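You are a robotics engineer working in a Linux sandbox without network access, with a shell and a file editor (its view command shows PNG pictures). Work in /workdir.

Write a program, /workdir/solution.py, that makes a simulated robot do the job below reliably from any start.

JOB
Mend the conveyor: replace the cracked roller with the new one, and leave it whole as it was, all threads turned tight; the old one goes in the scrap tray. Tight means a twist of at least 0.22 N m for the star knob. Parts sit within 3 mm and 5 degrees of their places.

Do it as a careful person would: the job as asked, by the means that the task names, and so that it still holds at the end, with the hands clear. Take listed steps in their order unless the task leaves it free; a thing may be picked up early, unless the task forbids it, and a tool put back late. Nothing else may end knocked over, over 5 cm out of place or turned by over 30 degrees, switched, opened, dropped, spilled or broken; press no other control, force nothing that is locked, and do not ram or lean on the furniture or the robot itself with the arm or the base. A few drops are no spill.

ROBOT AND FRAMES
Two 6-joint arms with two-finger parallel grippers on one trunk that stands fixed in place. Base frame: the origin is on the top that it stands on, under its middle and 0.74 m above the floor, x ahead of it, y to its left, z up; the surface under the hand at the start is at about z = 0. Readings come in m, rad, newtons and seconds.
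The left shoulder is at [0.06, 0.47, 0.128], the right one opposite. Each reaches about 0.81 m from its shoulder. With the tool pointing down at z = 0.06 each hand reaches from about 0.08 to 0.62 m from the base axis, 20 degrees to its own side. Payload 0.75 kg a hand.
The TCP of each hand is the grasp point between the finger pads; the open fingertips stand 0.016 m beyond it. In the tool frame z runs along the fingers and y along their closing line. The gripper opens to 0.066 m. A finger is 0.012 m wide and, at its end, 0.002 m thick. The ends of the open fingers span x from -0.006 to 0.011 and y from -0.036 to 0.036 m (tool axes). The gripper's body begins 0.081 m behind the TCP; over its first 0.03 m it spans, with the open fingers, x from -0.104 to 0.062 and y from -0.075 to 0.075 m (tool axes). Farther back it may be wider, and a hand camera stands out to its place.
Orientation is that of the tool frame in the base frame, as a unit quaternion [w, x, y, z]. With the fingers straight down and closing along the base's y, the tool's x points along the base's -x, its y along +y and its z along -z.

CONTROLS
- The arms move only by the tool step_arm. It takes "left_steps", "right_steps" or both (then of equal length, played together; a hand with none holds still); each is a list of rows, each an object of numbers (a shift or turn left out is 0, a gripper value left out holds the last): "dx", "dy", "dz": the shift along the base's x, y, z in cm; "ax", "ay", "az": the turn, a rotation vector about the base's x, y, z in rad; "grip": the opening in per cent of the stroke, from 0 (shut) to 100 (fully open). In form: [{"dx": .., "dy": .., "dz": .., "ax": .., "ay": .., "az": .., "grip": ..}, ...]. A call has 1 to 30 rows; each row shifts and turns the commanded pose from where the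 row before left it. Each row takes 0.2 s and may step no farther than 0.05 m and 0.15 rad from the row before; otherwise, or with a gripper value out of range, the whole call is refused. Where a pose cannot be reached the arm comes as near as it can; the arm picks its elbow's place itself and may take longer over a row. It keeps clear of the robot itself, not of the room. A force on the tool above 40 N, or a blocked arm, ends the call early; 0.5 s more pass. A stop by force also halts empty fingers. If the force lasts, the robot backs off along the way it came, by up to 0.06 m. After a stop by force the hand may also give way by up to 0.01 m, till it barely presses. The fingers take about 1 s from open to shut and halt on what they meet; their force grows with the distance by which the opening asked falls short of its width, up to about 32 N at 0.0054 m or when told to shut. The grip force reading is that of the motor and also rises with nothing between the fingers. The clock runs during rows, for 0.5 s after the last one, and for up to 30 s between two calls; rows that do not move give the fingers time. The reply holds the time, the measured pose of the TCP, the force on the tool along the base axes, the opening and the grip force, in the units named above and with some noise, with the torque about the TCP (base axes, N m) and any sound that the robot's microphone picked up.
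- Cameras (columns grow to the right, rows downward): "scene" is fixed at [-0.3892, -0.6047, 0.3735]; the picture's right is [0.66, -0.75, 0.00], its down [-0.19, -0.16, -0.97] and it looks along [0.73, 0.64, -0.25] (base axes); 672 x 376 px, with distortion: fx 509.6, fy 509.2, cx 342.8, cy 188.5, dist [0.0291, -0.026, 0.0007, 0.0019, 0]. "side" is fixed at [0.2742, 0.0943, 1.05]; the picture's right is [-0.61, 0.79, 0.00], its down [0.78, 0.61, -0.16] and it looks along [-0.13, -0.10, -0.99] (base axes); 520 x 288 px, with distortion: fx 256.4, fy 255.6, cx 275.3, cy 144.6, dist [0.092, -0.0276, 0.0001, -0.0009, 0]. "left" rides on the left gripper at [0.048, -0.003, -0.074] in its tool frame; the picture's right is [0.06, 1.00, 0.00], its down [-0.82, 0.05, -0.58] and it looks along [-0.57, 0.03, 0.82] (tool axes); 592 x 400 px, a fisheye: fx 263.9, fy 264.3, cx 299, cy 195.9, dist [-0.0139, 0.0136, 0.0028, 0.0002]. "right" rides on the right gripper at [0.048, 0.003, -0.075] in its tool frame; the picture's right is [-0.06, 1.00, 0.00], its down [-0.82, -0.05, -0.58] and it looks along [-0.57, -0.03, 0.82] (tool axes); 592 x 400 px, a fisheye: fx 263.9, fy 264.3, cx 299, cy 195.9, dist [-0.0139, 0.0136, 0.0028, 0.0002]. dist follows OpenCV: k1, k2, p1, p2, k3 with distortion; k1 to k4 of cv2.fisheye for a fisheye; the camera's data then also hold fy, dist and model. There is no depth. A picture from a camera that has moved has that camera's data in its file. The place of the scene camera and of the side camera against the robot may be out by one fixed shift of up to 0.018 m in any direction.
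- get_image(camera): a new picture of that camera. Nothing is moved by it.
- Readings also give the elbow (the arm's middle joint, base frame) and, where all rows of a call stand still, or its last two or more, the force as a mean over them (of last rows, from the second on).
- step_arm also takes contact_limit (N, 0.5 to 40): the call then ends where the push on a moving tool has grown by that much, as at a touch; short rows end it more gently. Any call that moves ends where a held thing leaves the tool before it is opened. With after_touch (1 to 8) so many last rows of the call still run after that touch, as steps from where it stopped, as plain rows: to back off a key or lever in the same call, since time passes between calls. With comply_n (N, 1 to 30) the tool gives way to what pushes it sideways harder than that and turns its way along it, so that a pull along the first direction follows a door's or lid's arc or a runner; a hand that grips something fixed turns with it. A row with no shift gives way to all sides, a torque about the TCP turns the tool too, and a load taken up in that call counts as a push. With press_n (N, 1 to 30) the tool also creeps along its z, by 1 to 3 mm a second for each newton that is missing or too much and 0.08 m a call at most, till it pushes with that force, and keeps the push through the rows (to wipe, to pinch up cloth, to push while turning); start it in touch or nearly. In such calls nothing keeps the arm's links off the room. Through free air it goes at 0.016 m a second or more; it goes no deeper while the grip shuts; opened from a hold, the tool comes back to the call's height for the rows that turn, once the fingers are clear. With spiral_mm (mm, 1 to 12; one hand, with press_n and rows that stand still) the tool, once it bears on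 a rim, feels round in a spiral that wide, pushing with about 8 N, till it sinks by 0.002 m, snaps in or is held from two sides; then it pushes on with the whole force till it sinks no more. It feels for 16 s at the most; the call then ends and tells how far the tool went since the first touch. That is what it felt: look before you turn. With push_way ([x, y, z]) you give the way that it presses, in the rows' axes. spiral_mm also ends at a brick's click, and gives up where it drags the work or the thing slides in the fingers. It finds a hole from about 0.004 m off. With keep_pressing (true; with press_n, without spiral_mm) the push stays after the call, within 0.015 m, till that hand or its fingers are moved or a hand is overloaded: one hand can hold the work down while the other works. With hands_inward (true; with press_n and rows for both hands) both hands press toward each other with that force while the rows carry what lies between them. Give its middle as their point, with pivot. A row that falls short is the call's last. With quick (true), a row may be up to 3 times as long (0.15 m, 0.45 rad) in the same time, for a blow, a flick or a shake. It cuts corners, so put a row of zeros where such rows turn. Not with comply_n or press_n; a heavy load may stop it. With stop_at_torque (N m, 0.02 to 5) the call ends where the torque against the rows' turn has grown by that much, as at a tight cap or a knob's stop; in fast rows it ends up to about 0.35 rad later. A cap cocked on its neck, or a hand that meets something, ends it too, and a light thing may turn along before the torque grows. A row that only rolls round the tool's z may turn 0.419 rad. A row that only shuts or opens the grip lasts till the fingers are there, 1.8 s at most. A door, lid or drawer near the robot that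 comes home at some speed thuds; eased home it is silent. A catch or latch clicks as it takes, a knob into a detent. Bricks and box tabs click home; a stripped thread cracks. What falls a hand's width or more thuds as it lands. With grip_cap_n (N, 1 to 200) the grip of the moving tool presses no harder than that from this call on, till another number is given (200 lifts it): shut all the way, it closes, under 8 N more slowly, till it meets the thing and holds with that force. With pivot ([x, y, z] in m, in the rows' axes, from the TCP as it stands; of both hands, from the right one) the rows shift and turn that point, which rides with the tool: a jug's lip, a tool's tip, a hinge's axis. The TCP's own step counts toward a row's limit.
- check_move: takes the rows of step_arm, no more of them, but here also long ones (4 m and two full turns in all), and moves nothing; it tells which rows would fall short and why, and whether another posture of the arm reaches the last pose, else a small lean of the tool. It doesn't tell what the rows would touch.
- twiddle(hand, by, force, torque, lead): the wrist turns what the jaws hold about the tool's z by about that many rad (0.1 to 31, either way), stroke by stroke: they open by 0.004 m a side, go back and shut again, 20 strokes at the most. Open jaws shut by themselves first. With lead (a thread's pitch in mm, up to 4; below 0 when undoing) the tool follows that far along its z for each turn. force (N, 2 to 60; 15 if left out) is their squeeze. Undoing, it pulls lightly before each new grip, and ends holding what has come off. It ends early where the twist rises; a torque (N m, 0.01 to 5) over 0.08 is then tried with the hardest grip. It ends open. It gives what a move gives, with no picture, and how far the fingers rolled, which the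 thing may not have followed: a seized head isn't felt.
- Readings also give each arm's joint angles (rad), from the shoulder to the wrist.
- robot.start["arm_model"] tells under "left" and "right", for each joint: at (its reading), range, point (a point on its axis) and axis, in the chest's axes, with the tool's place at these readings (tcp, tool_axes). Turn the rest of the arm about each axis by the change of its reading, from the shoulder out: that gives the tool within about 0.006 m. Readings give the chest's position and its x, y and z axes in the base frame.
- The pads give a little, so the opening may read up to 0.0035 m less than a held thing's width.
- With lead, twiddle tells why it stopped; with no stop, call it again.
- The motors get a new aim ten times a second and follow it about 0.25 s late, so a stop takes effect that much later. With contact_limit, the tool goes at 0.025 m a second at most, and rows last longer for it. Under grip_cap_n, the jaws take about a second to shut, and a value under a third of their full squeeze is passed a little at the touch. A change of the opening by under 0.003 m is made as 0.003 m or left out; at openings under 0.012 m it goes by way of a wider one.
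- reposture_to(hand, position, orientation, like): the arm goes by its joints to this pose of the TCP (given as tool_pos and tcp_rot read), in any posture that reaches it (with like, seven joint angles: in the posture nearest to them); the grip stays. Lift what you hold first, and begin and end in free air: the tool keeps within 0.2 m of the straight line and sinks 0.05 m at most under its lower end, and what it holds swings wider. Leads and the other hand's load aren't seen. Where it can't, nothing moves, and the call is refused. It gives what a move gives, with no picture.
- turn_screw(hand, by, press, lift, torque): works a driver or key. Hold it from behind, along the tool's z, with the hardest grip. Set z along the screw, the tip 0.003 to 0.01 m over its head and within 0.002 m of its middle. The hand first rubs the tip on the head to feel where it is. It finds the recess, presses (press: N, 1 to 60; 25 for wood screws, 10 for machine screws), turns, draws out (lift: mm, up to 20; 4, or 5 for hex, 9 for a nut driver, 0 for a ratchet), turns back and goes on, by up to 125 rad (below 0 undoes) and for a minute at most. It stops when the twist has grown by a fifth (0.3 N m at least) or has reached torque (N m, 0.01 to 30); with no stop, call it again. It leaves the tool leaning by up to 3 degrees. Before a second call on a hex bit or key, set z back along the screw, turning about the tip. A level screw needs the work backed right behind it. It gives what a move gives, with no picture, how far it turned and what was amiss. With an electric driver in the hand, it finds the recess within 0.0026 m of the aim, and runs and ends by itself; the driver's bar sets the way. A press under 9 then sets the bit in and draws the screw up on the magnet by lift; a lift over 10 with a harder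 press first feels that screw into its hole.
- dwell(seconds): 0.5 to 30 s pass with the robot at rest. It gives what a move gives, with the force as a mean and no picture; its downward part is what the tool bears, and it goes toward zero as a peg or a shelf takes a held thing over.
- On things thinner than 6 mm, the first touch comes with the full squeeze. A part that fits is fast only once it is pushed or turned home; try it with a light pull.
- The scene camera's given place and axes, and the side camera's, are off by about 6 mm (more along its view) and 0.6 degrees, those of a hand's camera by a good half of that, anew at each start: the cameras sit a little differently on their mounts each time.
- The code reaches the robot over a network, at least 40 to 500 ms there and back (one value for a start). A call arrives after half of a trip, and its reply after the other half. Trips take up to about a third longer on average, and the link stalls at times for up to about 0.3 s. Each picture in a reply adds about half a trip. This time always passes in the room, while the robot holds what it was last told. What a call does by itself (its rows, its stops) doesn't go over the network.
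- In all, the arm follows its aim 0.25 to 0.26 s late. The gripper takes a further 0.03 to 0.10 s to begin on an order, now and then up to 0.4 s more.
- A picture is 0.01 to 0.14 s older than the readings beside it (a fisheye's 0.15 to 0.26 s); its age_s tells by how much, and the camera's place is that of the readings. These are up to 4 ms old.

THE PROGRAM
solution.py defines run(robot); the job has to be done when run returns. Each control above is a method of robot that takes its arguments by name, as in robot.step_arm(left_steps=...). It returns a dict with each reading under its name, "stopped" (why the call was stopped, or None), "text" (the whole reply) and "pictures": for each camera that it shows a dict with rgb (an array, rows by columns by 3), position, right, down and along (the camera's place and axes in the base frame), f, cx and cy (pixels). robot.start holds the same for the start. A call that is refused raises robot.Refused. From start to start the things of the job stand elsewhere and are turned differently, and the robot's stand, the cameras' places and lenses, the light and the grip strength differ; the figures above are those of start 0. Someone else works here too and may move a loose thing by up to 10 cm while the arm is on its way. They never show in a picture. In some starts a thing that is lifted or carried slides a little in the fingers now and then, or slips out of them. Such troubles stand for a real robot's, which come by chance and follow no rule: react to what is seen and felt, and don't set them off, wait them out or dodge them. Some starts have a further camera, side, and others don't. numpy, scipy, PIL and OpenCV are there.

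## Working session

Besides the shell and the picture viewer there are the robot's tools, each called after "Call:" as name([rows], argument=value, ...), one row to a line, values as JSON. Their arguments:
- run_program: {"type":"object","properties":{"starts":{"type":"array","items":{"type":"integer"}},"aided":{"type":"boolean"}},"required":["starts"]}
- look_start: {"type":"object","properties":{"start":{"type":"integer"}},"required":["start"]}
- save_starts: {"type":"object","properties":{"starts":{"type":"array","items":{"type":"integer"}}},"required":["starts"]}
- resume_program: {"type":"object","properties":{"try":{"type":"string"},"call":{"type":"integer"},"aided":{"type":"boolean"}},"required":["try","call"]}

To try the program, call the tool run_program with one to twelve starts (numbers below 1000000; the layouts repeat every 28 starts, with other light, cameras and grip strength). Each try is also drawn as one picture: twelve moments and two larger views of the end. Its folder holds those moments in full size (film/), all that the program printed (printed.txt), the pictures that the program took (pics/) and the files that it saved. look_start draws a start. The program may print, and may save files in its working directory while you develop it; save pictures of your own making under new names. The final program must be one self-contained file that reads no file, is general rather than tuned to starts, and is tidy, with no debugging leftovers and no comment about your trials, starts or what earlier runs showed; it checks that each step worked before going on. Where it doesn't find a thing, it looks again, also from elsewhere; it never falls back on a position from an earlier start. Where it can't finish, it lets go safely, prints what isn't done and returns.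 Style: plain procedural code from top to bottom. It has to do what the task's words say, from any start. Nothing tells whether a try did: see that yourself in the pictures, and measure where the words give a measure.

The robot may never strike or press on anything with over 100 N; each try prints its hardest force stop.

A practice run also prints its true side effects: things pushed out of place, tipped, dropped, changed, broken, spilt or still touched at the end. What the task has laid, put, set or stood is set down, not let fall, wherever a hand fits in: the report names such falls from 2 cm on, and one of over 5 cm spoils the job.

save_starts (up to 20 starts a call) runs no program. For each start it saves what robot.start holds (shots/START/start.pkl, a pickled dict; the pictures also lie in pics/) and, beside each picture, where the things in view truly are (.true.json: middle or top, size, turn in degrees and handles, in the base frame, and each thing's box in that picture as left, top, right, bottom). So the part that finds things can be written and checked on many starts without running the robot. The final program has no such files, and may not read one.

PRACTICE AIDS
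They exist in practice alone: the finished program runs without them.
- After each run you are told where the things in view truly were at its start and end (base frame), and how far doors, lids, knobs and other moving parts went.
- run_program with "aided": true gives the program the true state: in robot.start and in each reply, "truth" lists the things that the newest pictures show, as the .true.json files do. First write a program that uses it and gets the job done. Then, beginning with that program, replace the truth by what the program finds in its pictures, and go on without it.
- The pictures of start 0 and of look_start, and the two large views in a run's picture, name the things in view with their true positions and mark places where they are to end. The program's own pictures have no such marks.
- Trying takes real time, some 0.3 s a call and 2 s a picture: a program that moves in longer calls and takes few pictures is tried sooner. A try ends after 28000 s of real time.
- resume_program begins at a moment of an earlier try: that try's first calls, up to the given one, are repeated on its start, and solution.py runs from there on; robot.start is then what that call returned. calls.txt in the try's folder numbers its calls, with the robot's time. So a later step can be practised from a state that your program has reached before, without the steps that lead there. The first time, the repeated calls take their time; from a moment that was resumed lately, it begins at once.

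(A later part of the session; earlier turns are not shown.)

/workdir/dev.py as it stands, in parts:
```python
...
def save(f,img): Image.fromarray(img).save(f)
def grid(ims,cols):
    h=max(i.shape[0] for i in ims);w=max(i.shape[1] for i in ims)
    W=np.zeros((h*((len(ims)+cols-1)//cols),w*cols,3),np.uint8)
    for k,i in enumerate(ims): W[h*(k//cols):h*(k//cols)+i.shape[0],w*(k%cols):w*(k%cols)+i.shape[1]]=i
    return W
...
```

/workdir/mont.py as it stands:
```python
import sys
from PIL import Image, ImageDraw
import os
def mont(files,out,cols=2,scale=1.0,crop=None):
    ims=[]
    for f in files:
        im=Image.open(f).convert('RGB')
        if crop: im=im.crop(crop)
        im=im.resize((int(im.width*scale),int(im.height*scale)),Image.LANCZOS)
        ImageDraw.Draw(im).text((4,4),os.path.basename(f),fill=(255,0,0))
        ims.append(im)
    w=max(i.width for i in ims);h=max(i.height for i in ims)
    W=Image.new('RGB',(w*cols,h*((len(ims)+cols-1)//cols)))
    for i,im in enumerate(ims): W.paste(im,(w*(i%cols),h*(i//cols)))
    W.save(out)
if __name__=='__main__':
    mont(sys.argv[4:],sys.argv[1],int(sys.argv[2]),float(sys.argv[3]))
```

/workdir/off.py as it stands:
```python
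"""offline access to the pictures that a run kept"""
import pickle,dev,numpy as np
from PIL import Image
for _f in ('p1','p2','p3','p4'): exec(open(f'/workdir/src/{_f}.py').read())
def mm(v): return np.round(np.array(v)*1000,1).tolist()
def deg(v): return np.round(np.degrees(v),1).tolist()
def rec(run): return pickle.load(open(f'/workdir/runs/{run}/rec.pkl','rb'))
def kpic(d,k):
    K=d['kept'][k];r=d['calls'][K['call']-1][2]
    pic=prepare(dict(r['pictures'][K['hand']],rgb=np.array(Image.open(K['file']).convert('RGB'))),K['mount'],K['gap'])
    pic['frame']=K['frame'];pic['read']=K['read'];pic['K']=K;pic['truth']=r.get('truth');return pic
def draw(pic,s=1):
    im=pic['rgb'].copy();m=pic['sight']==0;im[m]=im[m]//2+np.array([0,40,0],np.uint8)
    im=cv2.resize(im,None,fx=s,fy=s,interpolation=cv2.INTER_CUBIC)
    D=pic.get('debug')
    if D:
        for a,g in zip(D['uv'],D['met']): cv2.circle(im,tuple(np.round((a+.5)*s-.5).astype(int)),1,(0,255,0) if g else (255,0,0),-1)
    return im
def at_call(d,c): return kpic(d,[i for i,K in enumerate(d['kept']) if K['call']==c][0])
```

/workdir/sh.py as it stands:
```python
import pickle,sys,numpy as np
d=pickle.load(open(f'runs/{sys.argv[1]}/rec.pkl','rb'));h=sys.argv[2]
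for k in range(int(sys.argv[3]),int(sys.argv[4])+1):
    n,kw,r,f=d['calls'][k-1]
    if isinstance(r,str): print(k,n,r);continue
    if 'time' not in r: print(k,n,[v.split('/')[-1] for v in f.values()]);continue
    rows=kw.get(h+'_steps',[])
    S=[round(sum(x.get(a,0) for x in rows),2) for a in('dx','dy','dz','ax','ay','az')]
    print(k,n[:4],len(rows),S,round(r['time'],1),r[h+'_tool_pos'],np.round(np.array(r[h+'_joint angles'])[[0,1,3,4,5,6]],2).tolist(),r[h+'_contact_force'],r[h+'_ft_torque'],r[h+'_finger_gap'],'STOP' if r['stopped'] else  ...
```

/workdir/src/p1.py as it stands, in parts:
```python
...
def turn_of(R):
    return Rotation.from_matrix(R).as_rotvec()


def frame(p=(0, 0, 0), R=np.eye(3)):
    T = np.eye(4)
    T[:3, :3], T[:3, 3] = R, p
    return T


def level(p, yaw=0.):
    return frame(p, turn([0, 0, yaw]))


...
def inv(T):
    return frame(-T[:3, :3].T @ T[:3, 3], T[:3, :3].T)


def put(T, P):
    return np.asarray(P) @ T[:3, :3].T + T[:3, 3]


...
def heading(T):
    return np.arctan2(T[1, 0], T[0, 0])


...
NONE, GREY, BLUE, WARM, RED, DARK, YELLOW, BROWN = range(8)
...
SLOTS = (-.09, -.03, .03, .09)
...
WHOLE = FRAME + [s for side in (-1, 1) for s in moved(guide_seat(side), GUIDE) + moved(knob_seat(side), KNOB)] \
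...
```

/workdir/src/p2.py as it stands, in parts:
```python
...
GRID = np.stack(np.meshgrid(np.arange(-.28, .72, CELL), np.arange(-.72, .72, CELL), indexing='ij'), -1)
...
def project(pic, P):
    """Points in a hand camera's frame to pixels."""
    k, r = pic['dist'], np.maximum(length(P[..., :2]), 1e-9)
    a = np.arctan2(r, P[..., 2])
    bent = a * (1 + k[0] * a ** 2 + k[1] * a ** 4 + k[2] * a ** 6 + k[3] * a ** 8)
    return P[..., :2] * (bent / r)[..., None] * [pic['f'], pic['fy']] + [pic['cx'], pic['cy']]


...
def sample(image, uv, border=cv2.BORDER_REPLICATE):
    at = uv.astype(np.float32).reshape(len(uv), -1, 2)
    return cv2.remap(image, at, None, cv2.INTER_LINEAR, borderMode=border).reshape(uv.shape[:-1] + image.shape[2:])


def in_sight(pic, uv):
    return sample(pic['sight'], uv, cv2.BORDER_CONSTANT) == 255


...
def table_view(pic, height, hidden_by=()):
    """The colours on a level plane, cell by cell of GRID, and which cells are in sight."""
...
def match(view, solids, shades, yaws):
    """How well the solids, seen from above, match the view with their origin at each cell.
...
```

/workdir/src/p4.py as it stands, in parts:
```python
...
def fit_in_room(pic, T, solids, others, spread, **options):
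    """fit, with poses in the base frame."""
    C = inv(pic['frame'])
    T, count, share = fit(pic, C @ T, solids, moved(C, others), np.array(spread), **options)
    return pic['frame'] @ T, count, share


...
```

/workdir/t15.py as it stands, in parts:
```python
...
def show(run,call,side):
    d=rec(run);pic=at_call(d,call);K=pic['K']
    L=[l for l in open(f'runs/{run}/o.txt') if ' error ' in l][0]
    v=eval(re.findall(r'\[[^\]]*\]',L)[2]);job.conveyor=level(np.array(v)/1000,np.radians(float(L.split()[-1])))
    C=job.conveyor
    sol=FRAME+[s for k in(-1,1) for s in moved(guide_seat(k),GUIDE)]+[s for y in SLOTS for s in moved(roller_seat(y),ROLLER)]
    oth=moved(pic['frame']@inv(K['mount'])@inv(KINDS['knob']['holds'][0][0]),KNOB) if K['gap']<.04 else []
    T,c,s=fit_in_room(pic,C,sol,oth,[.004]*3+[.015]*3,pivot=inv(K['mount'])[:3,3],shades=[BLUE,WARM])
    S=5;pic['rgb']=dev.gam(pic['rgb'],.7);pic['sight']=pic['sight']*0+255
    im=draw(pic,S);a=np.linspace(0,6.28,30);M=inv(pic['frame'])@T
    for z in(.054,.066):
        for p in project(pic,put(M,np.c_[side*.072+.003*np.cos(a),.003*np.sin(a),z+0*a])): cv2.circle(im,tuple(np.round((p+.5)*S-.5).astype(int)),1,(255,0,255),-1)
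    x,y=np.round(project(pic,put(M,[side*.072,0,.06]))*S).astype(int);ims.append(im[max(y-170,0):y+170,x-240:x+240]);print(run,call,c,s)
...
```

```bash
cd /workdir; head -16 runs/023_start72/o.txt | cut -c1-170; sed -n '/===== scrap/,/in tray/p' runs/023_start72/o.txt | head -24 | cut -c1-170; cat > t18.py <<'EOF'
exec(open('off.py').read())
import sys,glob,os,re
def note(*a): pass
def hues(run,show=False):
    d=rec(run);txt=open(f'runs/{run}/o.txt').read()
    ks=[i for i,K in enumerate(d['kept'])][:6]
    pics=[kpic(d,k) for k in ks];out=[];ims=[]
    t=[x for x in d['start']['truth'] if 'roller' in x['name'] and abs(x['centre'][2]-.046)<.002];c=np.mean([x['centre'] for x in t],0)
    for pic in pics:
        C=level([c[0],c[1],0]);T,n,s=fit_in_room(pic,C,WHOLE,[],[.015]*3+[.06]*3,shades=[BLUE,WARM],reaches=(30,18,9,5,3,2))
        row=[]
        for y in SLOTS:
            P=put(T,[[x,y+side,.059] for x in np.linspace(-.03,.03,15) for side in(-.005,0,.005)]);uv=project(pic,put(inv(pic['frame']),P))
            rgb=sample(pic['image'],uv)[in_sight(pic,uv)]
            if len(rgb)>10: r,g,b=rgb.T;row.append((round(float(np.median((r-g)/(r-b+1e-3))),2),np.median(rgb,0).astype(int).tolist()))
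            else: row.append(None)
        print(pic['K']['hand'],n,round(s,2),row);ims.append(pic['rgb'])
    dev.save('v/m.png',dev.grid(ims,3))
hues(sys.argv[1])
EOF
python3 t18.py 023_start72
```

```text
0 0.0 mount left [45.9, -0.5, -70.9]
0 0.0 mount right [49.2, -0.1, -69.4]
1 0.9 travel right room 125.9 [[303.4, -288.5, 339.1], [250.0, -380.0, 240.0]]
3 3.6 travel left room 188.8 [[300.5, 469.9, 324.8], [234.8, 200.5, 325.8]]
9 9.9 conveyor left 0.44 421 0.46 [172.9, -16.4, -9.6] [2.6, -0.8, -3.9]
9 9.9 conveyor left 0.21 218 0.55 [181.2, -13.8, -2.6] [-0.4, 0.4, -3.7]
10 12.3 travel left room 125.9 [[168.8, 201.0, 293.3], [250.0, 380.0, 240.0]]
13 16.1 travel right room 123.6 [[247.3, -380.3, 240.8], [237.6, -199.9, 328.2]]
19 21.6 conveyor right 0.59 701 0.72 [195.3, -76.6, -8.3] [-1.5, -2.3, -0.3]
19 21.6 conveyor right 0.38 427 0.75 [192.3, -79.8, -10.8] [-2.4, -2.0, -0.1]
19 21.6 error left [-1.7, -27.3, 4.6] [0.4, -0.4, 1.7] [188.4, -40.2, -0.0] -2.0
19 21.6 error right [1.7, 27.3, 4.0] [1.6, 2.3, -1.7] [188.4, -40.2, -0.0] -2.0
19 21.6 spot cradle 0.54 0.85 [178.4, -273.6, 0.4] -1.6
19 21.6 spot new roller 0.83 0.82 [208.1, -390.6, 12.5] 147.6
19 21.6 spot scrap tray 0.8 0.9 [186.8, 219.4, 0.5] 87.2
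19 21.6 place near guide [52.0, -188.0] -92.0 room 28.0
169 298.4 ===== scrap cracked roller
170 299.2 travel right room 35.5 [[-32.9, -177.9, 77.2], [250.0, -380.0, 240.0]]
172 303.8 choose 0 of 378 room 14.5 stretch 541.6 lean [0.0, 0.0]
173 305.0 travel left room 26.5 [[250.4, 351.9, 244.7], [187.3, -70.2, 99.0]]
176 309.5 locate FAILED 32 0.12
176 309.5 locate left 184 0.71 [-2.9, -38.2, 2.2] [-3.8, 1.8, 2.8] at [0.8, -40.0, 92.5] roll -1.2
176 309.5 choose 0 of 378 room 14.5 stretch 544.1 lean [0.0, 0.0]
179 313.8   settle [-0.3, 1.2, 1.0] [0.3, 0.0, 0.1] 2
182 318.2   settle [0.2, 0.3, 0.3] [0.1, -0.2, -0.1] 2
183 319.2 grasped cracked roller 31.0 29.6
184 321.0 choose 1 of 2 room 81.1 stretch 457.4 lean [0.0, 0.0]
185 321.8 travel left room 17.0 [[186.7, -70.4, 90.0], [187.7, 69.4, 160.0]]
188 325.5 look scrap tray 0.36 [-3.7, -2.2, -5.0] [0.0, -0.0, -0.1] False
188 325.5 spot scrap tray 0.59 0.61 [183.4, 193.9, -8.9] 86.9
188 325.5 choose 1 of 2 room 81.4 stretch 478.2 lean [0.0, 0.0]
189 327.4 travel left room 76.3 [[187.7, 69.3, 164.6], [186.6, 43.9, 160.0]]
191 328.6 look scrap tray 0.46 [-1.7, -0.5, -2.1] [0.0, -0.0, 0.1] False
191 328.6 spot scrap tray 0.71 0.8 [183.0, 169.2, -8.5] 86.9
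191 328.6 choose 1 of 2 room 81.7 stretch 499.2 lean [0.0, 0.0]
192 330.6 travel left room 72.8 [[185.9, 43.3, 156.4], [186.8, 19.2, 160.0]]
194 331.8 look scrap tray 0.81 [-1.7, -5.6, -2.6] [0.0, -0.0, 0.2] False
194 331.8 choose 1 of 18 room 6.7 stretch 319.8 lean [-0.1, 0.2]
195 333.3 travel left room 32.9 [[185.4, 19.1, 160.2], [181.0, 163.7, 92.7]]
198 336.9 held cracked roller 53 0.95 [-0.3, -0.1, -0.7] [0.0, -0.8, 0.1] is [-0.5, 0.2, 7.0]
left 174 0.54 [None, None, (0.28, [176, 157, 111]), None]
left 379 0.42 [(0.44, [158, 137, 105]), (0.15, [189, 175, 104]), (0.4, [120, 95, 54]), (0.27, [170, 153, 48])]
left 135 0.39 [(0.43, [137, 130, 113]), (0.2, [167, 139, 29]), None, None]
right 374 0.85 [None, None, None, (0.14, [207, 198, 144])]
right 700 0.72 [(0.16, [203, 196, 157]), (0.34, [162, 137, 88]), (0.15, [205, 197, 158]), (0.14, [206, 198, 152])]
right 427 0.75 [(0.16, [212, 203, 159]), (0.34, [169, 142, 92]), None, None]
```

View /workdir/v/m.png

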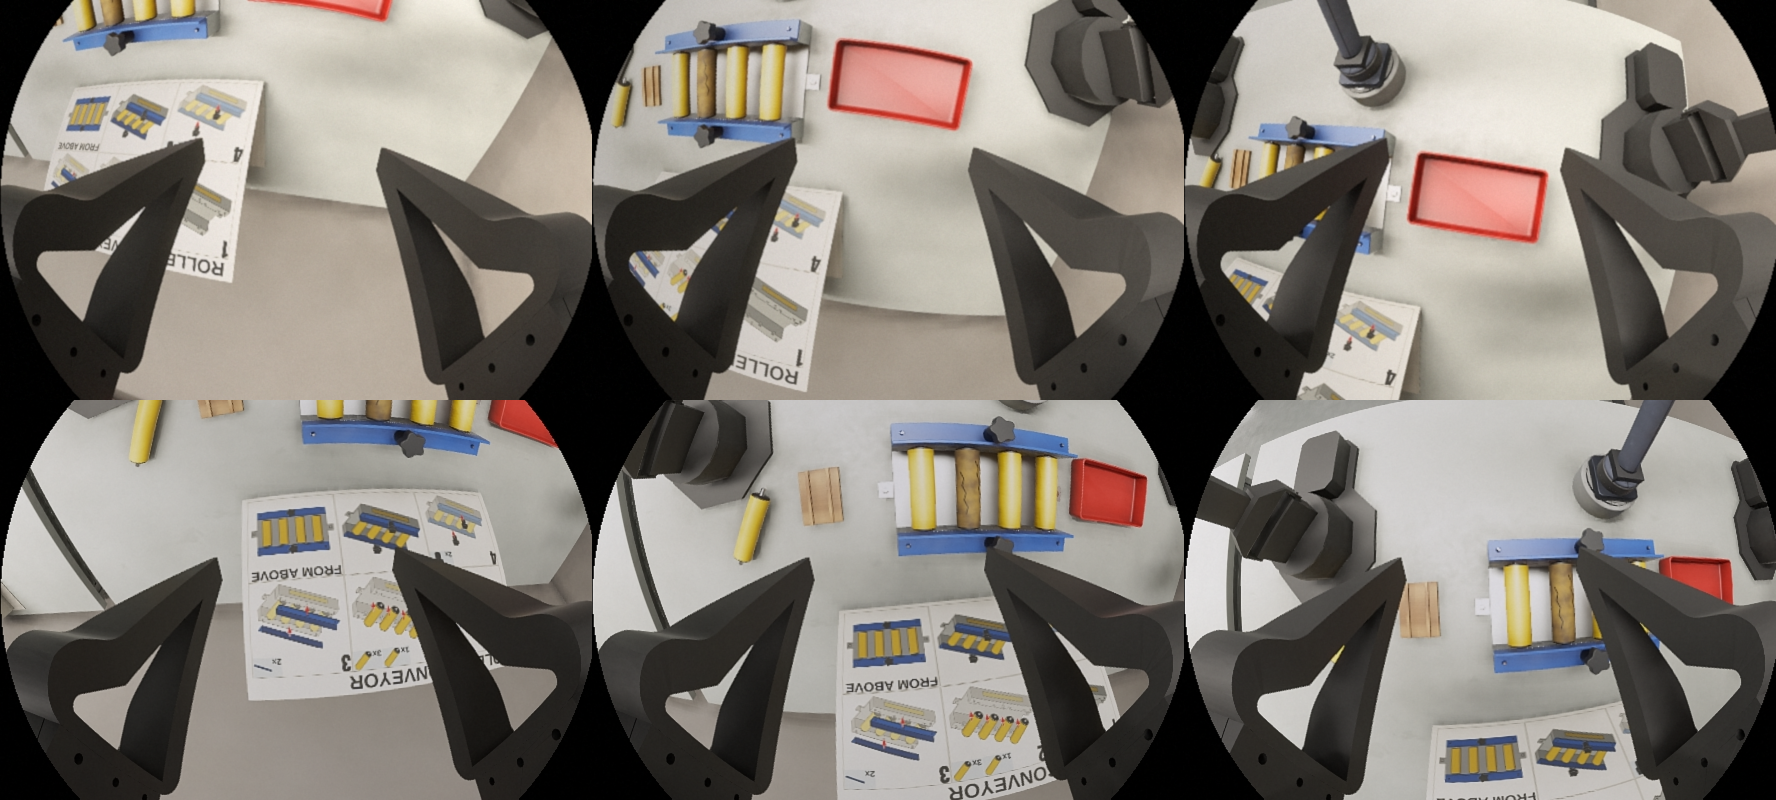

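```bash
cd /workdir; cat > t19.py <<'EOF'
exec(open('off.py').read())
d=rec('023_start72');ims=[]
for k in (1,2):
    pic=kpic(d,k)
    view=table_view(pic,.055)[0]
    scores,yaws=match(view,WHOLE,{BLUE:BLUE,WARM:WARM},np.radians(range(-90,90,6)))
    cell=np.unravel_index(scores.argmax(),scores.shape);T0=level(np.r_[GRID[cell],0],yaws[cell]);print(scores.max(),mm(T0[:3,3]),deg(heading(T0)))
    for dy in (0,-.06,.06,-.03,.03):
        T,n,s=fit_in_room(pic,T0@frame([0,dy,0]),WHOLE,[],[.015]*3+[.06]*3,shades=[BLUE,WARM],reaches=(18,9,5,3,2))
        print(k,dy,n,round(s,2),mm(T[:3,3]),deg(turn_of(T[:3,:3])))
        if k==1 and dy in(0,-.06): ims.append(draw(pic,3)[:600,:900])
dev.save('v/m.png',dev.grid(ims,2))
EOF
python3 t19.py
```

```text
0.43910047 [172.0, -16.0, 0.0] -6.0
1 0 421 0.46 [172.9, -16.4, -9.6] [2.6, -0.8, -3.9]
1 -0.06 458 0.5 [167.5, -95.0, -15.9] [4.6, -0.8, -4.0]
1 0.06 340 0.36 [176.3, 44.7, -6.0] [3.6, 0.4, -4.0]
1 -0.03 628 0.69 [171.8, -36.9, -13.3] [4.7, -1.0, -3.8]
1 0.03 422 0.46 [176.0, 24.9, -5.2] [5.6, -0.7, -4.3]
0.16184764 [164.0, -84.0, 0.0] -6.0
2 0 135 0.39 [159.5, -83.6, -7.2] [1.2, -0.0, -4.9]
2 -0.06 149 0.33 [154.8, -140.2, -7.2] [2.4, 0.2, -4.9]
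2 0.06 210 0.65 [163.6, -51.2, -11.5] [1.9, -0.8, -6.0]
2 -0.03 136 0.36 [159.1, -105.7, 0.2] [-3.7, -0.4, -4.2]
2 0.03 168 0.58 [164.5, -53.9, -15.0] [1.9, -1.0, -5.0]
```

View /workdir/v/m.png

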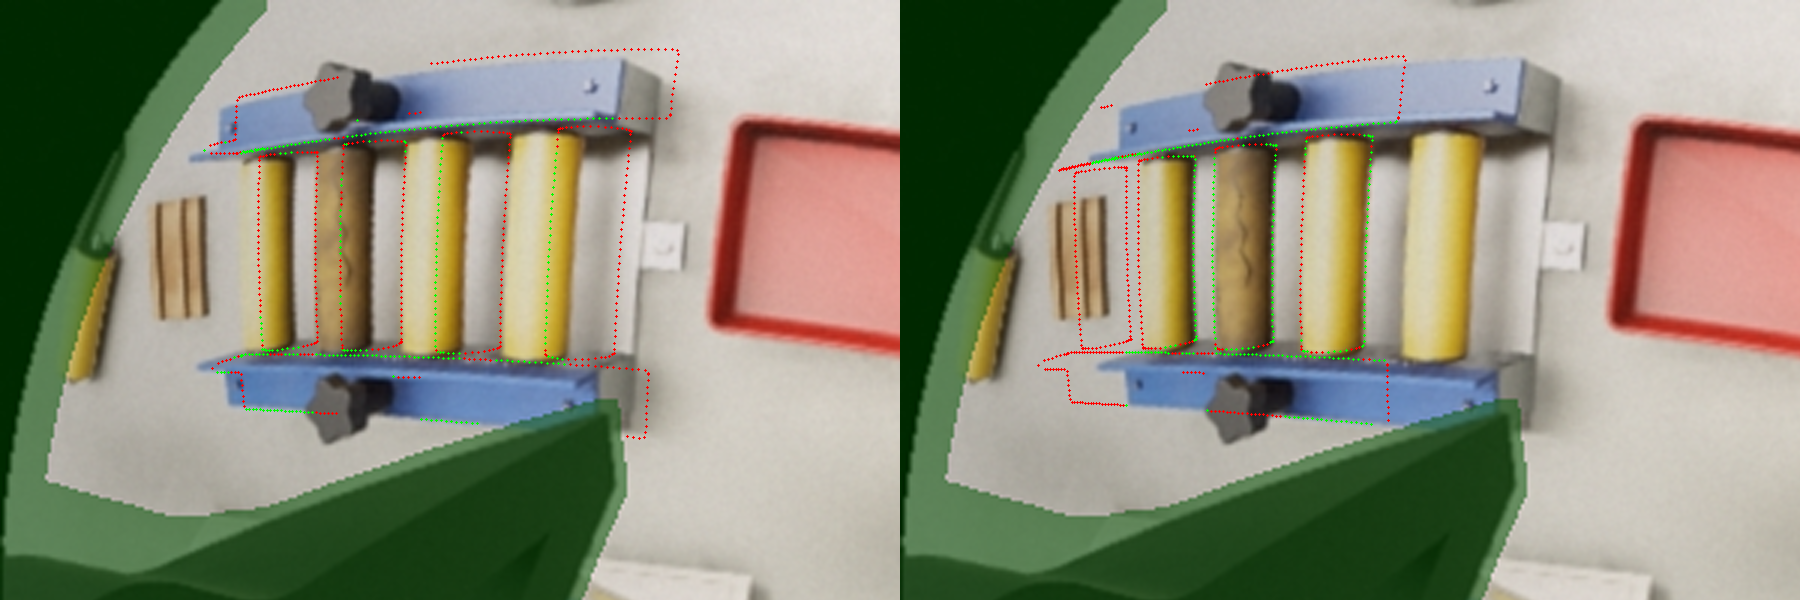

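```bash
cd /workdir; grep -E "place " runs/023_start58/o.txt | head -4; sed -n '/===== put_on near/,/TROUBLE/p' runs/023_start58/o.txt | head -24 | cut -c1-170; python3 sh.py 023_start58 right 394 408 | cut -c1-200; grep -h "STOP" runs/023*/o.txt | grep -v "torque grew\|it sank" | cut -c1-190
```

```text
19 21.8 place near guide [100.0, -208.0] -91.2 room 28.0
19 21.8 place far guide [16.0, -192.0] 88.8 room 28.0
19 21.8 place near knob [-28.0, -140.0] -1.2 room 28.0
19 21.8 place far knob [308.0, -312.0] -1.2 room 25.6
387 601.6 ===== put_on near knob
387 601.6 choose 4 of 5 room 29.3 stretch 370.2 lean [0.0, 0.0]
388 602.9 travel right room 28.9 [[304.1, -121.6, 146.6], [-28.3, -138.1, 131.0]]
390 605.7 look near knob 0 [0.0, 0.0, 0.0] [0.0, 0.0, 0.0] False
390 605.7 spot near knob 0.53 0.88 [-82.3, -73.9, 7.9] 55.0
390 605.7 choose 2 of 5 room 9.6 stretch 444.7 lean [0.0, 0.0]
391 607.7 travel right room -6.4 [[-28.4, -139.5, 225.0], [-82.3, -73.9, 225.0]]
395 612.7 look near knob 0.98 [-3.1, 2.5, 6.7] [0.0, 0.0, -0.1] False
396 614.4 choose 2 of 5 room 7.9 stretch 449.9 lean [0.0, 0.0]
397 614.4 SYNC REFUSED
397 614.4 travel right room -2.4 [[-71.0, -88.2, 240.0], [-85.4, -71.4, 240.0]]
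401 618.7 look near knob 0.98 [0.2, -0.2, 1.7] [0.1, 0.0, -0.6] False
401 618.7 choose 2 of 5 room 8.9 stretch 450.2 lean [0.0, 0.0]
404 622.0   settle [-11.9, 12.4, -158.1] [0.2, -0.0, -3.5] 2
408 625.9   settle [-11.8, 12.3, -185.1] [0.2, -0.0, -3.5] 2
408 625.9 TROUBLE the fingers do not get round the near knob
408 625.9 ===== put_on near knob
411 629.1 choose 2 of 5 room 8.9 stretch 450.2 lean [0.0, 0.0]
412 629.9 travel right room -19.0 [[-72.7, -86.4, 351.3], [-85.3, -71.6, 131.0]]
415 633.7 look near knob 1.0 [-1.0, 1.1, 2.6] [0.0, 0.1, -0.1] False
416 635.4 choose 2 of 5 room 7.8 stretch 452.2 lean [0.0, 0.0]
417 635.4 SYNC REFUSED
417 635.4 travel right room -3.1 [[-80.1, -80.3, 273.9], [-86.3, -70.5, 240.0]]
420 638.6 look near knob 1.0 [-0.3, -0.7, 0.9] [0.0, 0.1, -0.5] False
394 step 4 [-0.3, 0.02, -9.96, -0.02, -0.01, -0.01] 612.7 [-0.0733, -0.0834, 0.2204] [1.92, 0.17, 1.38, -0.03, 1.6, -0.66] [-0.9, 1.4, 2.1] [-0.08, -0.03, 0.02] 0.0659  
395 get_image ['442_right.png']
396 step 1 [0, 0, 0, 0, 0, 0] 614.4 [-0.0732, -0.0836, 0.2198] [1.92, 0.17, 1.38, -0.03, 1.6, -0.66] [0.3, -0.4, 1.6] [0.0, 0.0, 0.0] 0.046  
397 reposture_to it found no way there; nothing moved
398 step 2 [-0.05, 0.13, 2.42, -0.01, -0.0, 0.0] 617.1 [-0.0729, -0.0838, 0.2402] [1.92, 0.18, 1.3, -0.03, 1.68, -0.66] [1.4, -4.2, -2.7] [0.07, 0.05, -0.01] 0.046  
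399 step 2 [-1.54, 1.59, 0.31, -0.0, 0.0, -0.07] 617.9 [-0.075, -0.0803, 0.2409] [1.92, 0.2, 1.27, -0.02, 1.69, -0.66] [1.4, -4.9, -3.5] [0.09, 0.03, 0.0] 0.046  
400 step 6 [-0.29, -0.26, -15.8, -0.03, -0.01, -0.01] 618.7 [-0.0755, -0.0794, 0.2398] [1.92, 0.2, 1.27, -0.02, 1.69, -0.65] [1.4, -3.0, -1.2] [0.07, 0.06, -0.01] 0.046  
401 get_image ['448_right.png']
402 step 3 [0.02, -0.02, -1.65, 0.0, -0.0, -0.01] 620.0 [-0.0755, -0.0795, 0.2396] [1.92, 0.2, 1.27, -0.02, 1.69, -0.65] [0.5, -2.6, -0.9] [0.06, 0.08, -0.02] 0.046  
403 step 2 [-0.0, -0.0, 0.0, -0.0, -0.0, 0.0] 621.0 [-0.0755, -0.0794, 0.2396] [1.92, 0.2, 1.27, -0.02, 1.69, -0.65] [0.5, -2.7, -0.7] [0.07, 0.06, 0.02] 0.046  
404 step 2 [0.0, 0.0, 0.0, 0.0, 0.0, -0.0] 622.0 [-0.0756, -0.0794, 0.2396] [1.92, 0.2, 1.27, -0.02, 1.69, -0.65] [1.8, -2.6, -1.8] [0.03, 0.04, -0.01] 0.046  
405 step 5 [0.0, -0.0, -2.73, 0.0, -0.0, -0.0] 622.8 [-0.0756, -0.0793, 0.2396] [1.92, 0.2, 1.27, -0.02, 1.69, -0.65] [0.5, -2.5, -1.1] [0.07, 0.06, -0.01] 0.046  
406 step 2 [-0.0, 0.0, -0.0, -0.0, -0.0, 0.0] 623.9 [-0.0756, -0.0793, 0.2396] [1.92, 0.2, 1.27, -0.02, 1.69, -0.65] [0.5, -3.1, -0.6] [0.05, 0.04, 0.01] 0.046  
407 step 2 [0.0, 0.0, -0.0, 0.0, 0.0, 0.0] 624.9 [-0.0757, -0.0792, 0.2396] [1.92, 0.2, 1.27, -0.02, 1.69, -0.65] [0.3, -2.8, -0.9] [0.03, 0.05, 0.04] 0.046  
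408 step 2 [-0.0, 0.0, 0.0, 0.0, -0.0, -0.0] 625.9 [-0.0757, -0.0792, 0.2396] [1.92, 0.2, 1.27, -0.02, 1.69, -0.65] [1.6, -2.6, -1.0] [0.04, 0.02, 0.02] 0.046  
179 310.8 STOP stopped in row 3 (left hand): the arm was blocked; the commanded pose is now the measured one [ 2.  -0.6 -0.9] 0.0
212 354.7 STOP stopped in row 10 (left hand): the arm was blocked; the commanded pose is now the measured one [1.1 0.4 0.8] -0.03
328 579.5 STOP  [ 5.5 -0.8  5.7] -0.08
70 138.3 STOP stopped in row 28 (right hand): the held thing left the tool; the commanded pose is now the measured one [-1.5 -3.3 -0.6] 0.02
336 529.0 STOP stopped in row 4 (right hand): the held thing left the tool; the commanded pose is now the measured one [ 0.2  0.9 -2.3] -0.01
368 599.6 STOP stopped in row 11 (left hand): the force on the tool changed by as much as was asked; the commanded pose now l [ 0.8 -0.6  1.4] 0.06
381 616.4 STOP stopped in row 7 (left hand): the force on the tool changed by as much as was asked; the commanded pose now li [ 0.  -0.8  3.3] -0.03
395 633.2 STOP stopped in row 5 (left hand): the force on the tool changed by as much as was asked; the commanded pose now li [0.  1.4 2. ] 0.03
409 650.0 STOP stopped in row 6 (left hand): the force on the tool changed by as much as was asked; the commanded pose now li [-0.9  1.5  0.5] 0.02
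423 666.5 STOP stopped in row 5 (left hand): the force on the tool changed by as much as was asked; the commanded pose now li [-0.8 -0.3  2.1] 0.01
460 715.4 STOP stopped in row 8 (left hand): the force on the tool changed by as much as was asked; the commanded pose now li [0.5 0.2 2.5] -0.02
472 730.6 STOP stopped in row 7 (left hand): the force on the tool changed by as much as was asked; the commanded pose now li [-0.9 -0.3  1.3] -0.01
485 746.8 STOP stopped in row 7 (left hand): the force on the tool changed by as much as was asked; the commanded pose now li [-0.9  0.1  1.6] 0.02
498 762.9 STOP stopped in row 7 (left hand): the force on the tool changed by as much as was asked; the commanded pose now li [-0.7  0.3  2.2] -0.02
510 778.2 STOP stopped in row 6 (left hand): the force on the tool changed by as much as was asked; the commanded pose now li [0.1 0.7 1.3] 0.02
549 826.9 STOP stopped in row 7 (left hand): the force on the tool changed by as much as was asked; the commanded pose now li [0.4 0.  1.7] 0.01
561 842.0 STOP stopped in row 7 (left hand): the force on the tool changed by as much as was asked; the commanded pose now li [-0.5  0.6  1.8] 0.02
573 857.2 STOP stopped in row 7 (left hand): the force on the tool changed by as much as was asked; the commanded pose now li [ 0.7 -1.1  1.1] -0.01
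585 872.2 STOP stopped in row 7 (left hand): the force on the tool changed by as much as was asked; the commanded pose now li [-0.1  0.7  1.1] 0.01
597 887.2 STOP stopped in row 7 (left hand): the force on the tool changed by as much as was asked; the commanded pose now li [1.  0.1 4.4] 0.03
634 934.0 STOP stopped in row 7 (left hand): the force on the tool changed by as much as was asked; the commanded pose now li [0.4 0.6 2.9] 0.02
646 949.1 STOP stopped in row 7 (left hand): the force on the tool changed by as much as was asked; the commanded pose now li [0.2 0.6 1.5] 0.02
658 964.2 STOP stopped in row 7 (left hand): the force on the tool changed by as much as was asked; the commanded pose now li [-0.4 -0.8  4.9] -0.01
670 979.3 STOP stopped in row 7 (left hand): the force on the tool changed by as much as was asked; the commanded pose now li [-0.2 -0.3  4.4] -0.08
682 994.3 STOP stopped in row 7 (left hand): the force on the tool changed by as much as was asked; the commanded pose now li [-1.2  1.   2.4] 0.02
719 1040.9 STOP stopped in row 7 (left hand): the force on the tool changed by as much as was asked; the commanded pose now li [-0.4 -0.6  0.6] 0.02
731 1055.9 STOP stopped in row 7 (left hand): the force on the tool changed by as much as was asked; the commanded pose now li [-0.7  1.   1.4] 0.03
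743 1071.0 STOP stopped in row 7 (left hand): the force on the tool changed by as much as was asked; the commanded pose now li [ 0.1 -2.   3.8] -0.06
755 1085.8 STOP stopped in row 7 (left hand): the force on the tool changed by as much as was asked; the commanded pose now li [-0.4 -1.8  3.7] -0.02
767 1100.7 STOP stopped in row 7 (left hand): the force on the tool changed by as much as was asked; the commanded pose now li [0.4 0.8 1.4] 0.02
188 330.6 STOP stopped in row 3 (left hand): the arm was blocked (upper arm on something outside); the commanded pose is now  [ 1.5 -1.  -0.5] 0.02
194 337.9 STOP stopped in row 3 (left hand): the arm was blocked (upper arm on something outside); the commanded pose is now  [ 0.2 -0.5 -1.3] -0.04
200 345.3 STOP stopped in row 3 (left hand): the arm was blocked (upper arm on something outside); the commanded pose is now  [ 0.4  0.8 -1. ] 0.05
```

```bash
cd /workdir; sed -n '/===== scrap/,/grasped/p' runs/023_start77/o.txt | head -34 | cut -c1-150; python3 sh.py 023_start77 left 184 206 | cut -c1-180;  python3 - <<'EOF'
import pickle,numpy as np
d=pickle.load(open('runs/023_start77/rec.pkl','rb'))
for k in (187,188,189,194): r=d['calls'][k-1][2]; print(k,r['left_elbow'],r['right_elbow'],r['right_tool_pos'],r['stopped'])
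d=pickle.load(open('runs/023_start58/rec.pkl','rb'))
for k in (179,212): r=d['calls'][k-1][2]; print(k,r['left_elbow'],r['left_tool_pos'],r['left_joint angles'],r['right_elbow'],r['right_tool_pos'],r['stopped'])
EOF
```

```text
183 322.7 ===== scrap cracked roller
184 323.6 travel right room 19.8 [[-45.0, -180.3, 73.4], [250.0, -380.0, 240.0]]
186 328.1 choose 254 of 378 room 1.0 stretch 570.6 lean [11.7, -20.2]
187 329.3 travel left room 19.5 [[248.5, 382.7, 225.5], [166.0, -130.1, 94.4]]
188 330.6 STOP stopped in row 3 (left hand): the arm was blocked (upper arm on something outside); the commanded pose is now  [ 1.5 -1.  -0.5] 0.02
189 331.4 TROUBLE the left hand was stopped on its way
189 331.4 ===== scrap cracked roller
192 335.5 choose 254 of 378 room 1.0 stretch 570.6 lean [11.7, -20.2]
193 336.8 travel left room 19.5 [[244.0, 355.0, 271.4], [166.0, -130.1, 94.4]]
194 337.9 STOP stopped in row 3 (left hand): the arm was blocked (upper arm on something outside); the commanded pose is now  [ 0.2 -0.5 -1.3] -0.04
195 338.7 TROUBLE the left hand was stopped on its way
195 338.7 ===== scrap cracked roller
198 342.8 choose 254 of 378 room 1.0 stretch 570.6 lean [11.7, -20.2]
199 344.1 travel left room 19.5 [[238.9, 344.1, 316.0], [166.0, -130.1, 94.4]]
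200 345.3 STOP stopped in row 3 (left hand): the arm was blocked (upper arm on something outside); the commanded pose is now  [ 0.4  0.8 -1. ] 0.05
201 346.2 TROUBLE the left hand was stopped on its way
201 346.2 ===== scrap cracked roller
204 350.3 choose 254 of 378 room 1.0 stretch 570.6 lean [11.7, -20.2]
205 351.6 travel left room 19.5 [[229.1, 317.9, 350.5], [166.0, -130.1, 94.4]]
208 356.5 locate left 185 0.75 [-5.8, 3.0, -0.7] [-0.5, 0.0, -0.4] at [-17.3, -8.2, 106.5] roll -1.5
208 356.5 choose 252 of 378 room 2.9 stretch 573.7 lean [-0.3, -20.5]
211 361.0   settle [2.9, -1.2, 5.1] [-0.6, -0.2, 0.2] 2
215 366.3   settle [0.6, 0.2, 1.2] [0.0, -0.1, -0.0] 2
216 367.4 grasped cracked roller 30.8 32.0
184 repo 0 [0, 0, 0, 0, 0, 0] 323.6 [0.2486, 0.3834, 0.2411] [0.43, -0.51, 2.01, 0.0, 1.63, 0.43] [-0.2, -0.2, 0.7] [-0.02, -0.01, 0.01] 0.066  
185 step 0 [0, 0, 0, 0, 0, 0] 326.9 [0.2486, 0.3834, 0.2411] [0.43, -0.51, 2.01, 0.0, 1.63, 0.43] [0.4, -0.4, -0.1] [0.01, 0.0, 0.0] 0.066  
186 step 1 [0, 0, 0, 0, 0, 0] 328.1 [0.2486, 0.3834, 0.2411] [0.43, -0.51, 2.01, 0.0, 1.63, 0.43] [-0.2, 0.1, -0.2] [-0.01, 0.04, -0.04] 0.041  
187 repo 0 [0, 0, 0, 0, 0, 0] 329.3 [0.2485, 0.3832, 0.2411] [0.43, -0.51, 2.01, 0.0, 1.63, 0.43] [1.1, -1.6, 1.0] [0.1, 0.08, 0.01] 0.041  
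188 step 17 [-8.63, -51.54, -13.1, -0.33, -0.17, 0.02] 330.6 [0.2455, 0.3545, 0.2361] [0.57, -0.49, 2.01, -0.01, 1.58, 0.58] [1.5, -1.0, -0.5] [-0.11, -0.07, 0.02] 0.041 STOP 
189 repo 0 [0, 0, 0, 0, 0, 0] 331.4 [0.2454, 0.3546, 0.2361] [0.57, -0.49, 2.01, -0.01, 1.58, 0.59] [1.1, 0.9, 0.8] [-0.01, 0.05, -0.04] 0.041  
190 step 2 [-0.02, 0.01, 0.0, 0.0, 0.0, 0.0] 332.6 [0.2454, 0.3546, 0.2362] [0.57, -0.49, 2.01, -0.01, 1.58, 0.59] [2.0, -0.6, 0.2] [0.0, -0.02, 0.03] 0.053  
191 step 6 [-0.12, 0.22, 5.01, 0.0, 0.0, -0.0] 334.5 [0.2445, 0.3565, 0.2868] [0.56, -0.48, 1.83, -0.01, 1.75, 0.58] [-2.2, 0.3, -1.8] [0.0, -0.1, 0.01] 0.053  
192 step 1 [0, 0, 0, 0, 0, 0] 335.5 [0.2441, 0.3558, 0.2868] [0.57, -0.48, 1.83, -0.01, 1.75, 0.58] [-1.9, 1.1, -1.5] [-0.08, -0.03, -0.04] 0.041  
193 repo 0 [0, 0, 0, 0, 0, 0] 336.8 [0.244, 0.3555, 0.2869] [0.57, -0.48, 1.83, -0.01, 1.75, 0.59] [1.7, -1.6, 0.4] [0.05, 0.06, 0.01] 0.041  
194 step 16 [-8.06, -48.79, -17.43, -0.32, -0.15, -0.0] 337.9 [0.2429, 0.3445, 0.2814] [0.62, -0.47, 1.85, -0.02, 1.71, 0.66] [0.2, -0.5, -1.3] [-0.11, -0.08, -0.04] 0.041 STOP 
195 repo 0 [0, 0, 0, 0, 0, 0] 338.7 [0.2428, 0.3445, 0.2814] [0.62, -0.47, 1.85, -0.02, 1.71, 0.66] [0.6, -0.5, 0.1] [-0.04, 0.04, -0.02] 0.041  
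196 step 2 [-0.01, -0.0, -0.0, 0.0, -0.0, -0.0] 339.9 [0.243, 0.3444, 0.281] [0.62, -0.47, 1.85, -0.02, 1.71, 0.66] [2.1, -1.3, 2.4] [0.02, 0.09, -0.01] 0.053  
197 step 6 [-0.22, 0.17, 5.0, 0.0, 0.0, -0.0] 341.8 [0.2389, 0.3451, 0.3315] [0.63, -0.44, 1.65, -0.02, 1.87, 0.67] [-1.9, 2.0, -2.4] [-0.09, -0.06, 0.0] 0.053  
198 step 1 [0, 0, 0, 0, 0, 0] 342.8 [0.2389, 0.3448, 0.3314] [0.63, -0.44, 1.65, -0.02, 1.87, 0.67] [-1.7, 1.3, -2.0] [-0.03, -0.15, 0.02] 0.041  
199 repo 0 [0, 0, 0, 0, 0, 0] 344.1 [0.2389, 0.3448, 0.3315] [0.63, -0.44, 1.65, -0.02, 1.87, 0.67] [1.2, -1.3, 1.2] [0.05, -0.06, 0.02] 0.041  
200 step 17 [-7.48, -47.69, -21.95, -0.31, -0.14, -0.03] 345.3 [0.2343, 0.3167, 0.3163] [0.75, -0.42, 1.69, -0.03, 1.8, 0.81] [0.4, 0.8, -1.0] [-0.03, -0.09, 0.05] 0.041 STOP 
201 repo 0 [0, 0, 0, 0, 0, 0] 346.2 [0.2346, 0.3163, 0.3163] [0.75, -0.42, 1.69, -0.03, 1.8, 0.81] [1.4, -1.4, 2.1] [0.07, 0.05, 0.04] 0.041  
202 step 2 [0.04, -0.04, 0.0, -0.0, -0.0, -0.0] 347.4 [0.2333, 0.3159, 0.316] [0.75, -0.42, 1.69, -0.03, 1.8, 0.81] [2.9, -2.4, 1.8] [0.02, 0.08, -0.02] 0.053  
203 step 6 [-0.45, 0.19, 4.98, 0.0, 0.01, -0.01] 349.3 [0.229, 0.3189, 0.3659] [0.75, -0.38, 1.48, -0.03, 1.97, 0.8] [-0.8, 2.3, -2.8] [-0.08, -0.13, 0.03] 0.053  
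204 step 1 [0, 0, 0, 0, 0, 0] 350.3 [0.2292, 0.3185, 0.3659] [0.75, -0.37, 1.47, -0.03, 1.97, 0.8] [-1.4, 1.3, -3.0] [-0.06, -0.08, 0.01] 0.041  
205 repo 0 [0, 0, 0, 0, 0, 0] 351.6 [0.2292, 0.3185, 0.366] [0.75, -0.37, 1.47, -0.03, 1.97, 0.8] [0.1, 0.3, -0.6] [0.03, -0.03, 0.03] 0.041  
206 step 16 [-6.47, -45.25, -25.39, -0.3, -0.14, -0.04] 355.5 [0.1627, -0.1306, 0.105] [1.45, 0.72, 0.94, -0.18, 1.14, 1.54] [-1.6, 6.6, -1.5] [-0.07, -0.03, -0.02] 0.041  
187 [-0.0259, 0.5101, 0.4191] [-0.0199, -0.5049, 0.421] [0.2509, -0.3802, 0.242] None
188 [-0.016, 0.518, 0.42] [-0.0199, -0.5049, 0.421] [0.251, -0.3801, 0.2421] stopped in row 3 (left hand): the arm was blocked (upper arm on something outside); the commanded pose is now the measured one
189 [-0.016, 0.518, 0.42] [-0.0199, -0.5049, 0.421] [0.2511, -0.3801, 0.2421] None
194 [-0.0081, 0.5182, 0.422] [-0.0199, -0.5049, 0.421] [0.2511, -0.3802, 0.242] stopped in row 3 (left hand): the arm was blocked (upper arm on something outside); the commanded pose is now the measured one
179 [-0.0131, 0.517, 0.4209] [0.2479, 0.3513, 0.2357] [0.576, -0.483, 0.0, 2.007, -0.014, 1.571, 0.597] [-0.0191, -0.512, 0.4209] [0.2498, -0.3727, 0.2422] stopped in row 3 (left hand): the arm was blocked; the commanded pose is now the measured one
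212 [0.004, 0.5171, 0.4249] [0.2442, 0.3226, 0.1906] [0.693, -0.438, 0.0, 2.126, -0.023, 1.398, 0.358] [-0.019, -0.5109, 0.421] [0.2499, -0.3728, 0.2421] stopped in row 10 (left hand): the arm was blocked; the commanded pose is now the measured one
```

View /workdir/runs/023_start77/film.png

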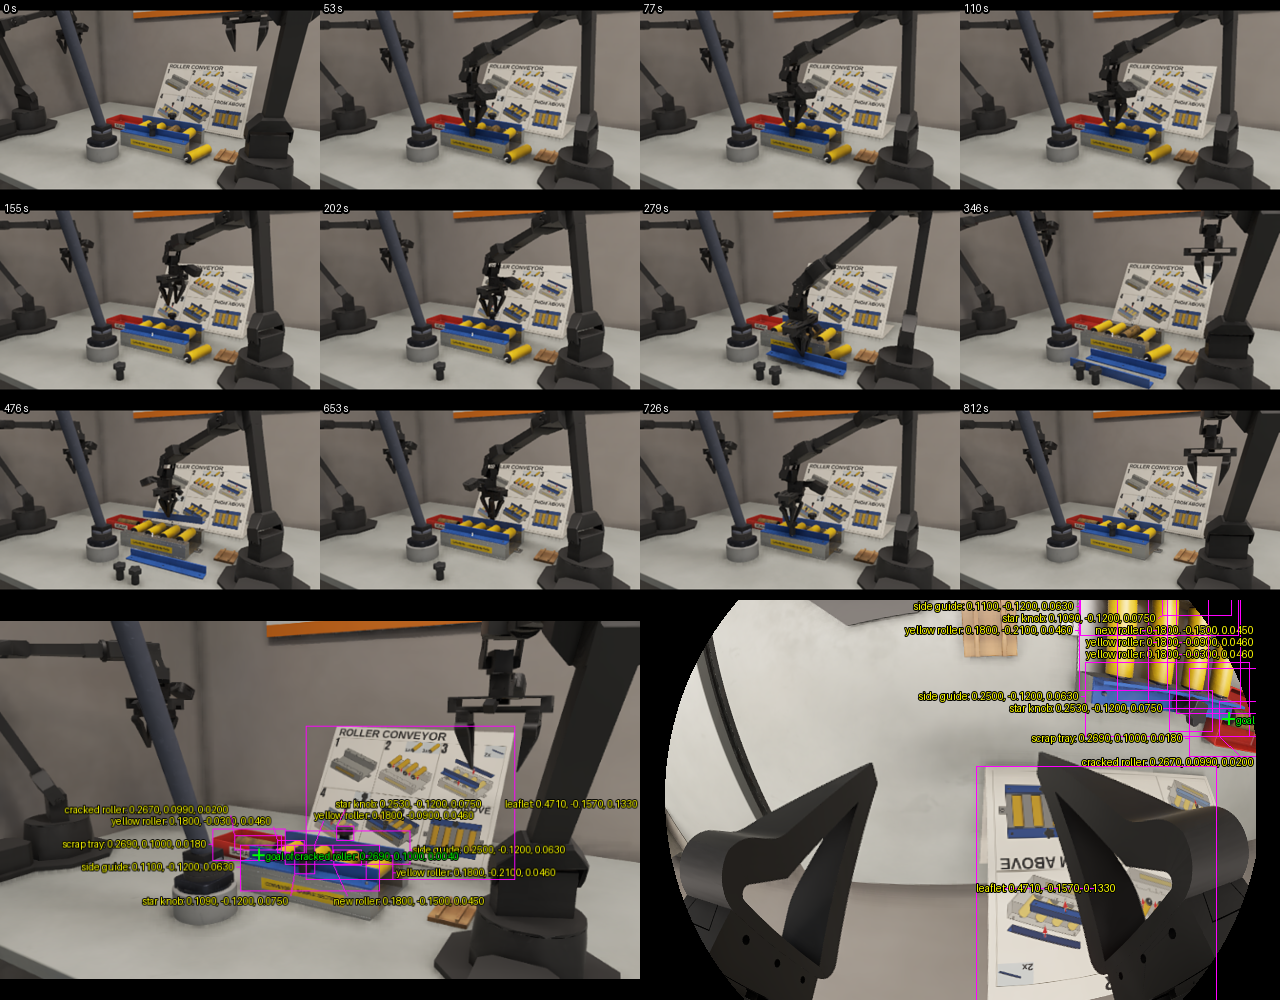

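```bash
cd /workdir; ls runs/023_start77/pics | head -8; ls runs/023_start58/pics | head -6; python3 mont.py v/m.png 2 1 runs/023_start77/pics/000_scene.png runs/023_start58/pics/000_scene.png $(ls runs/023_start77/pics/*left.png | sed -n '3,4p') $(ls runs/023_start58/pics/*left.png | sed -n '4p') $(ls runs/023_start58/pics/*side.png runs/023_start77/pics/*side.png runs/023_start61/pics/*side.png 2>/dev/null | head -1)
```

```text
000_left.json
000_left.png
000_right.json
000_right.png
000_scene.json
000_scene.png
000_side.json
000_side.png
000_left.json
000_left.png
000_right.json
000_right.png
000_scene.json
000_scene.png
```

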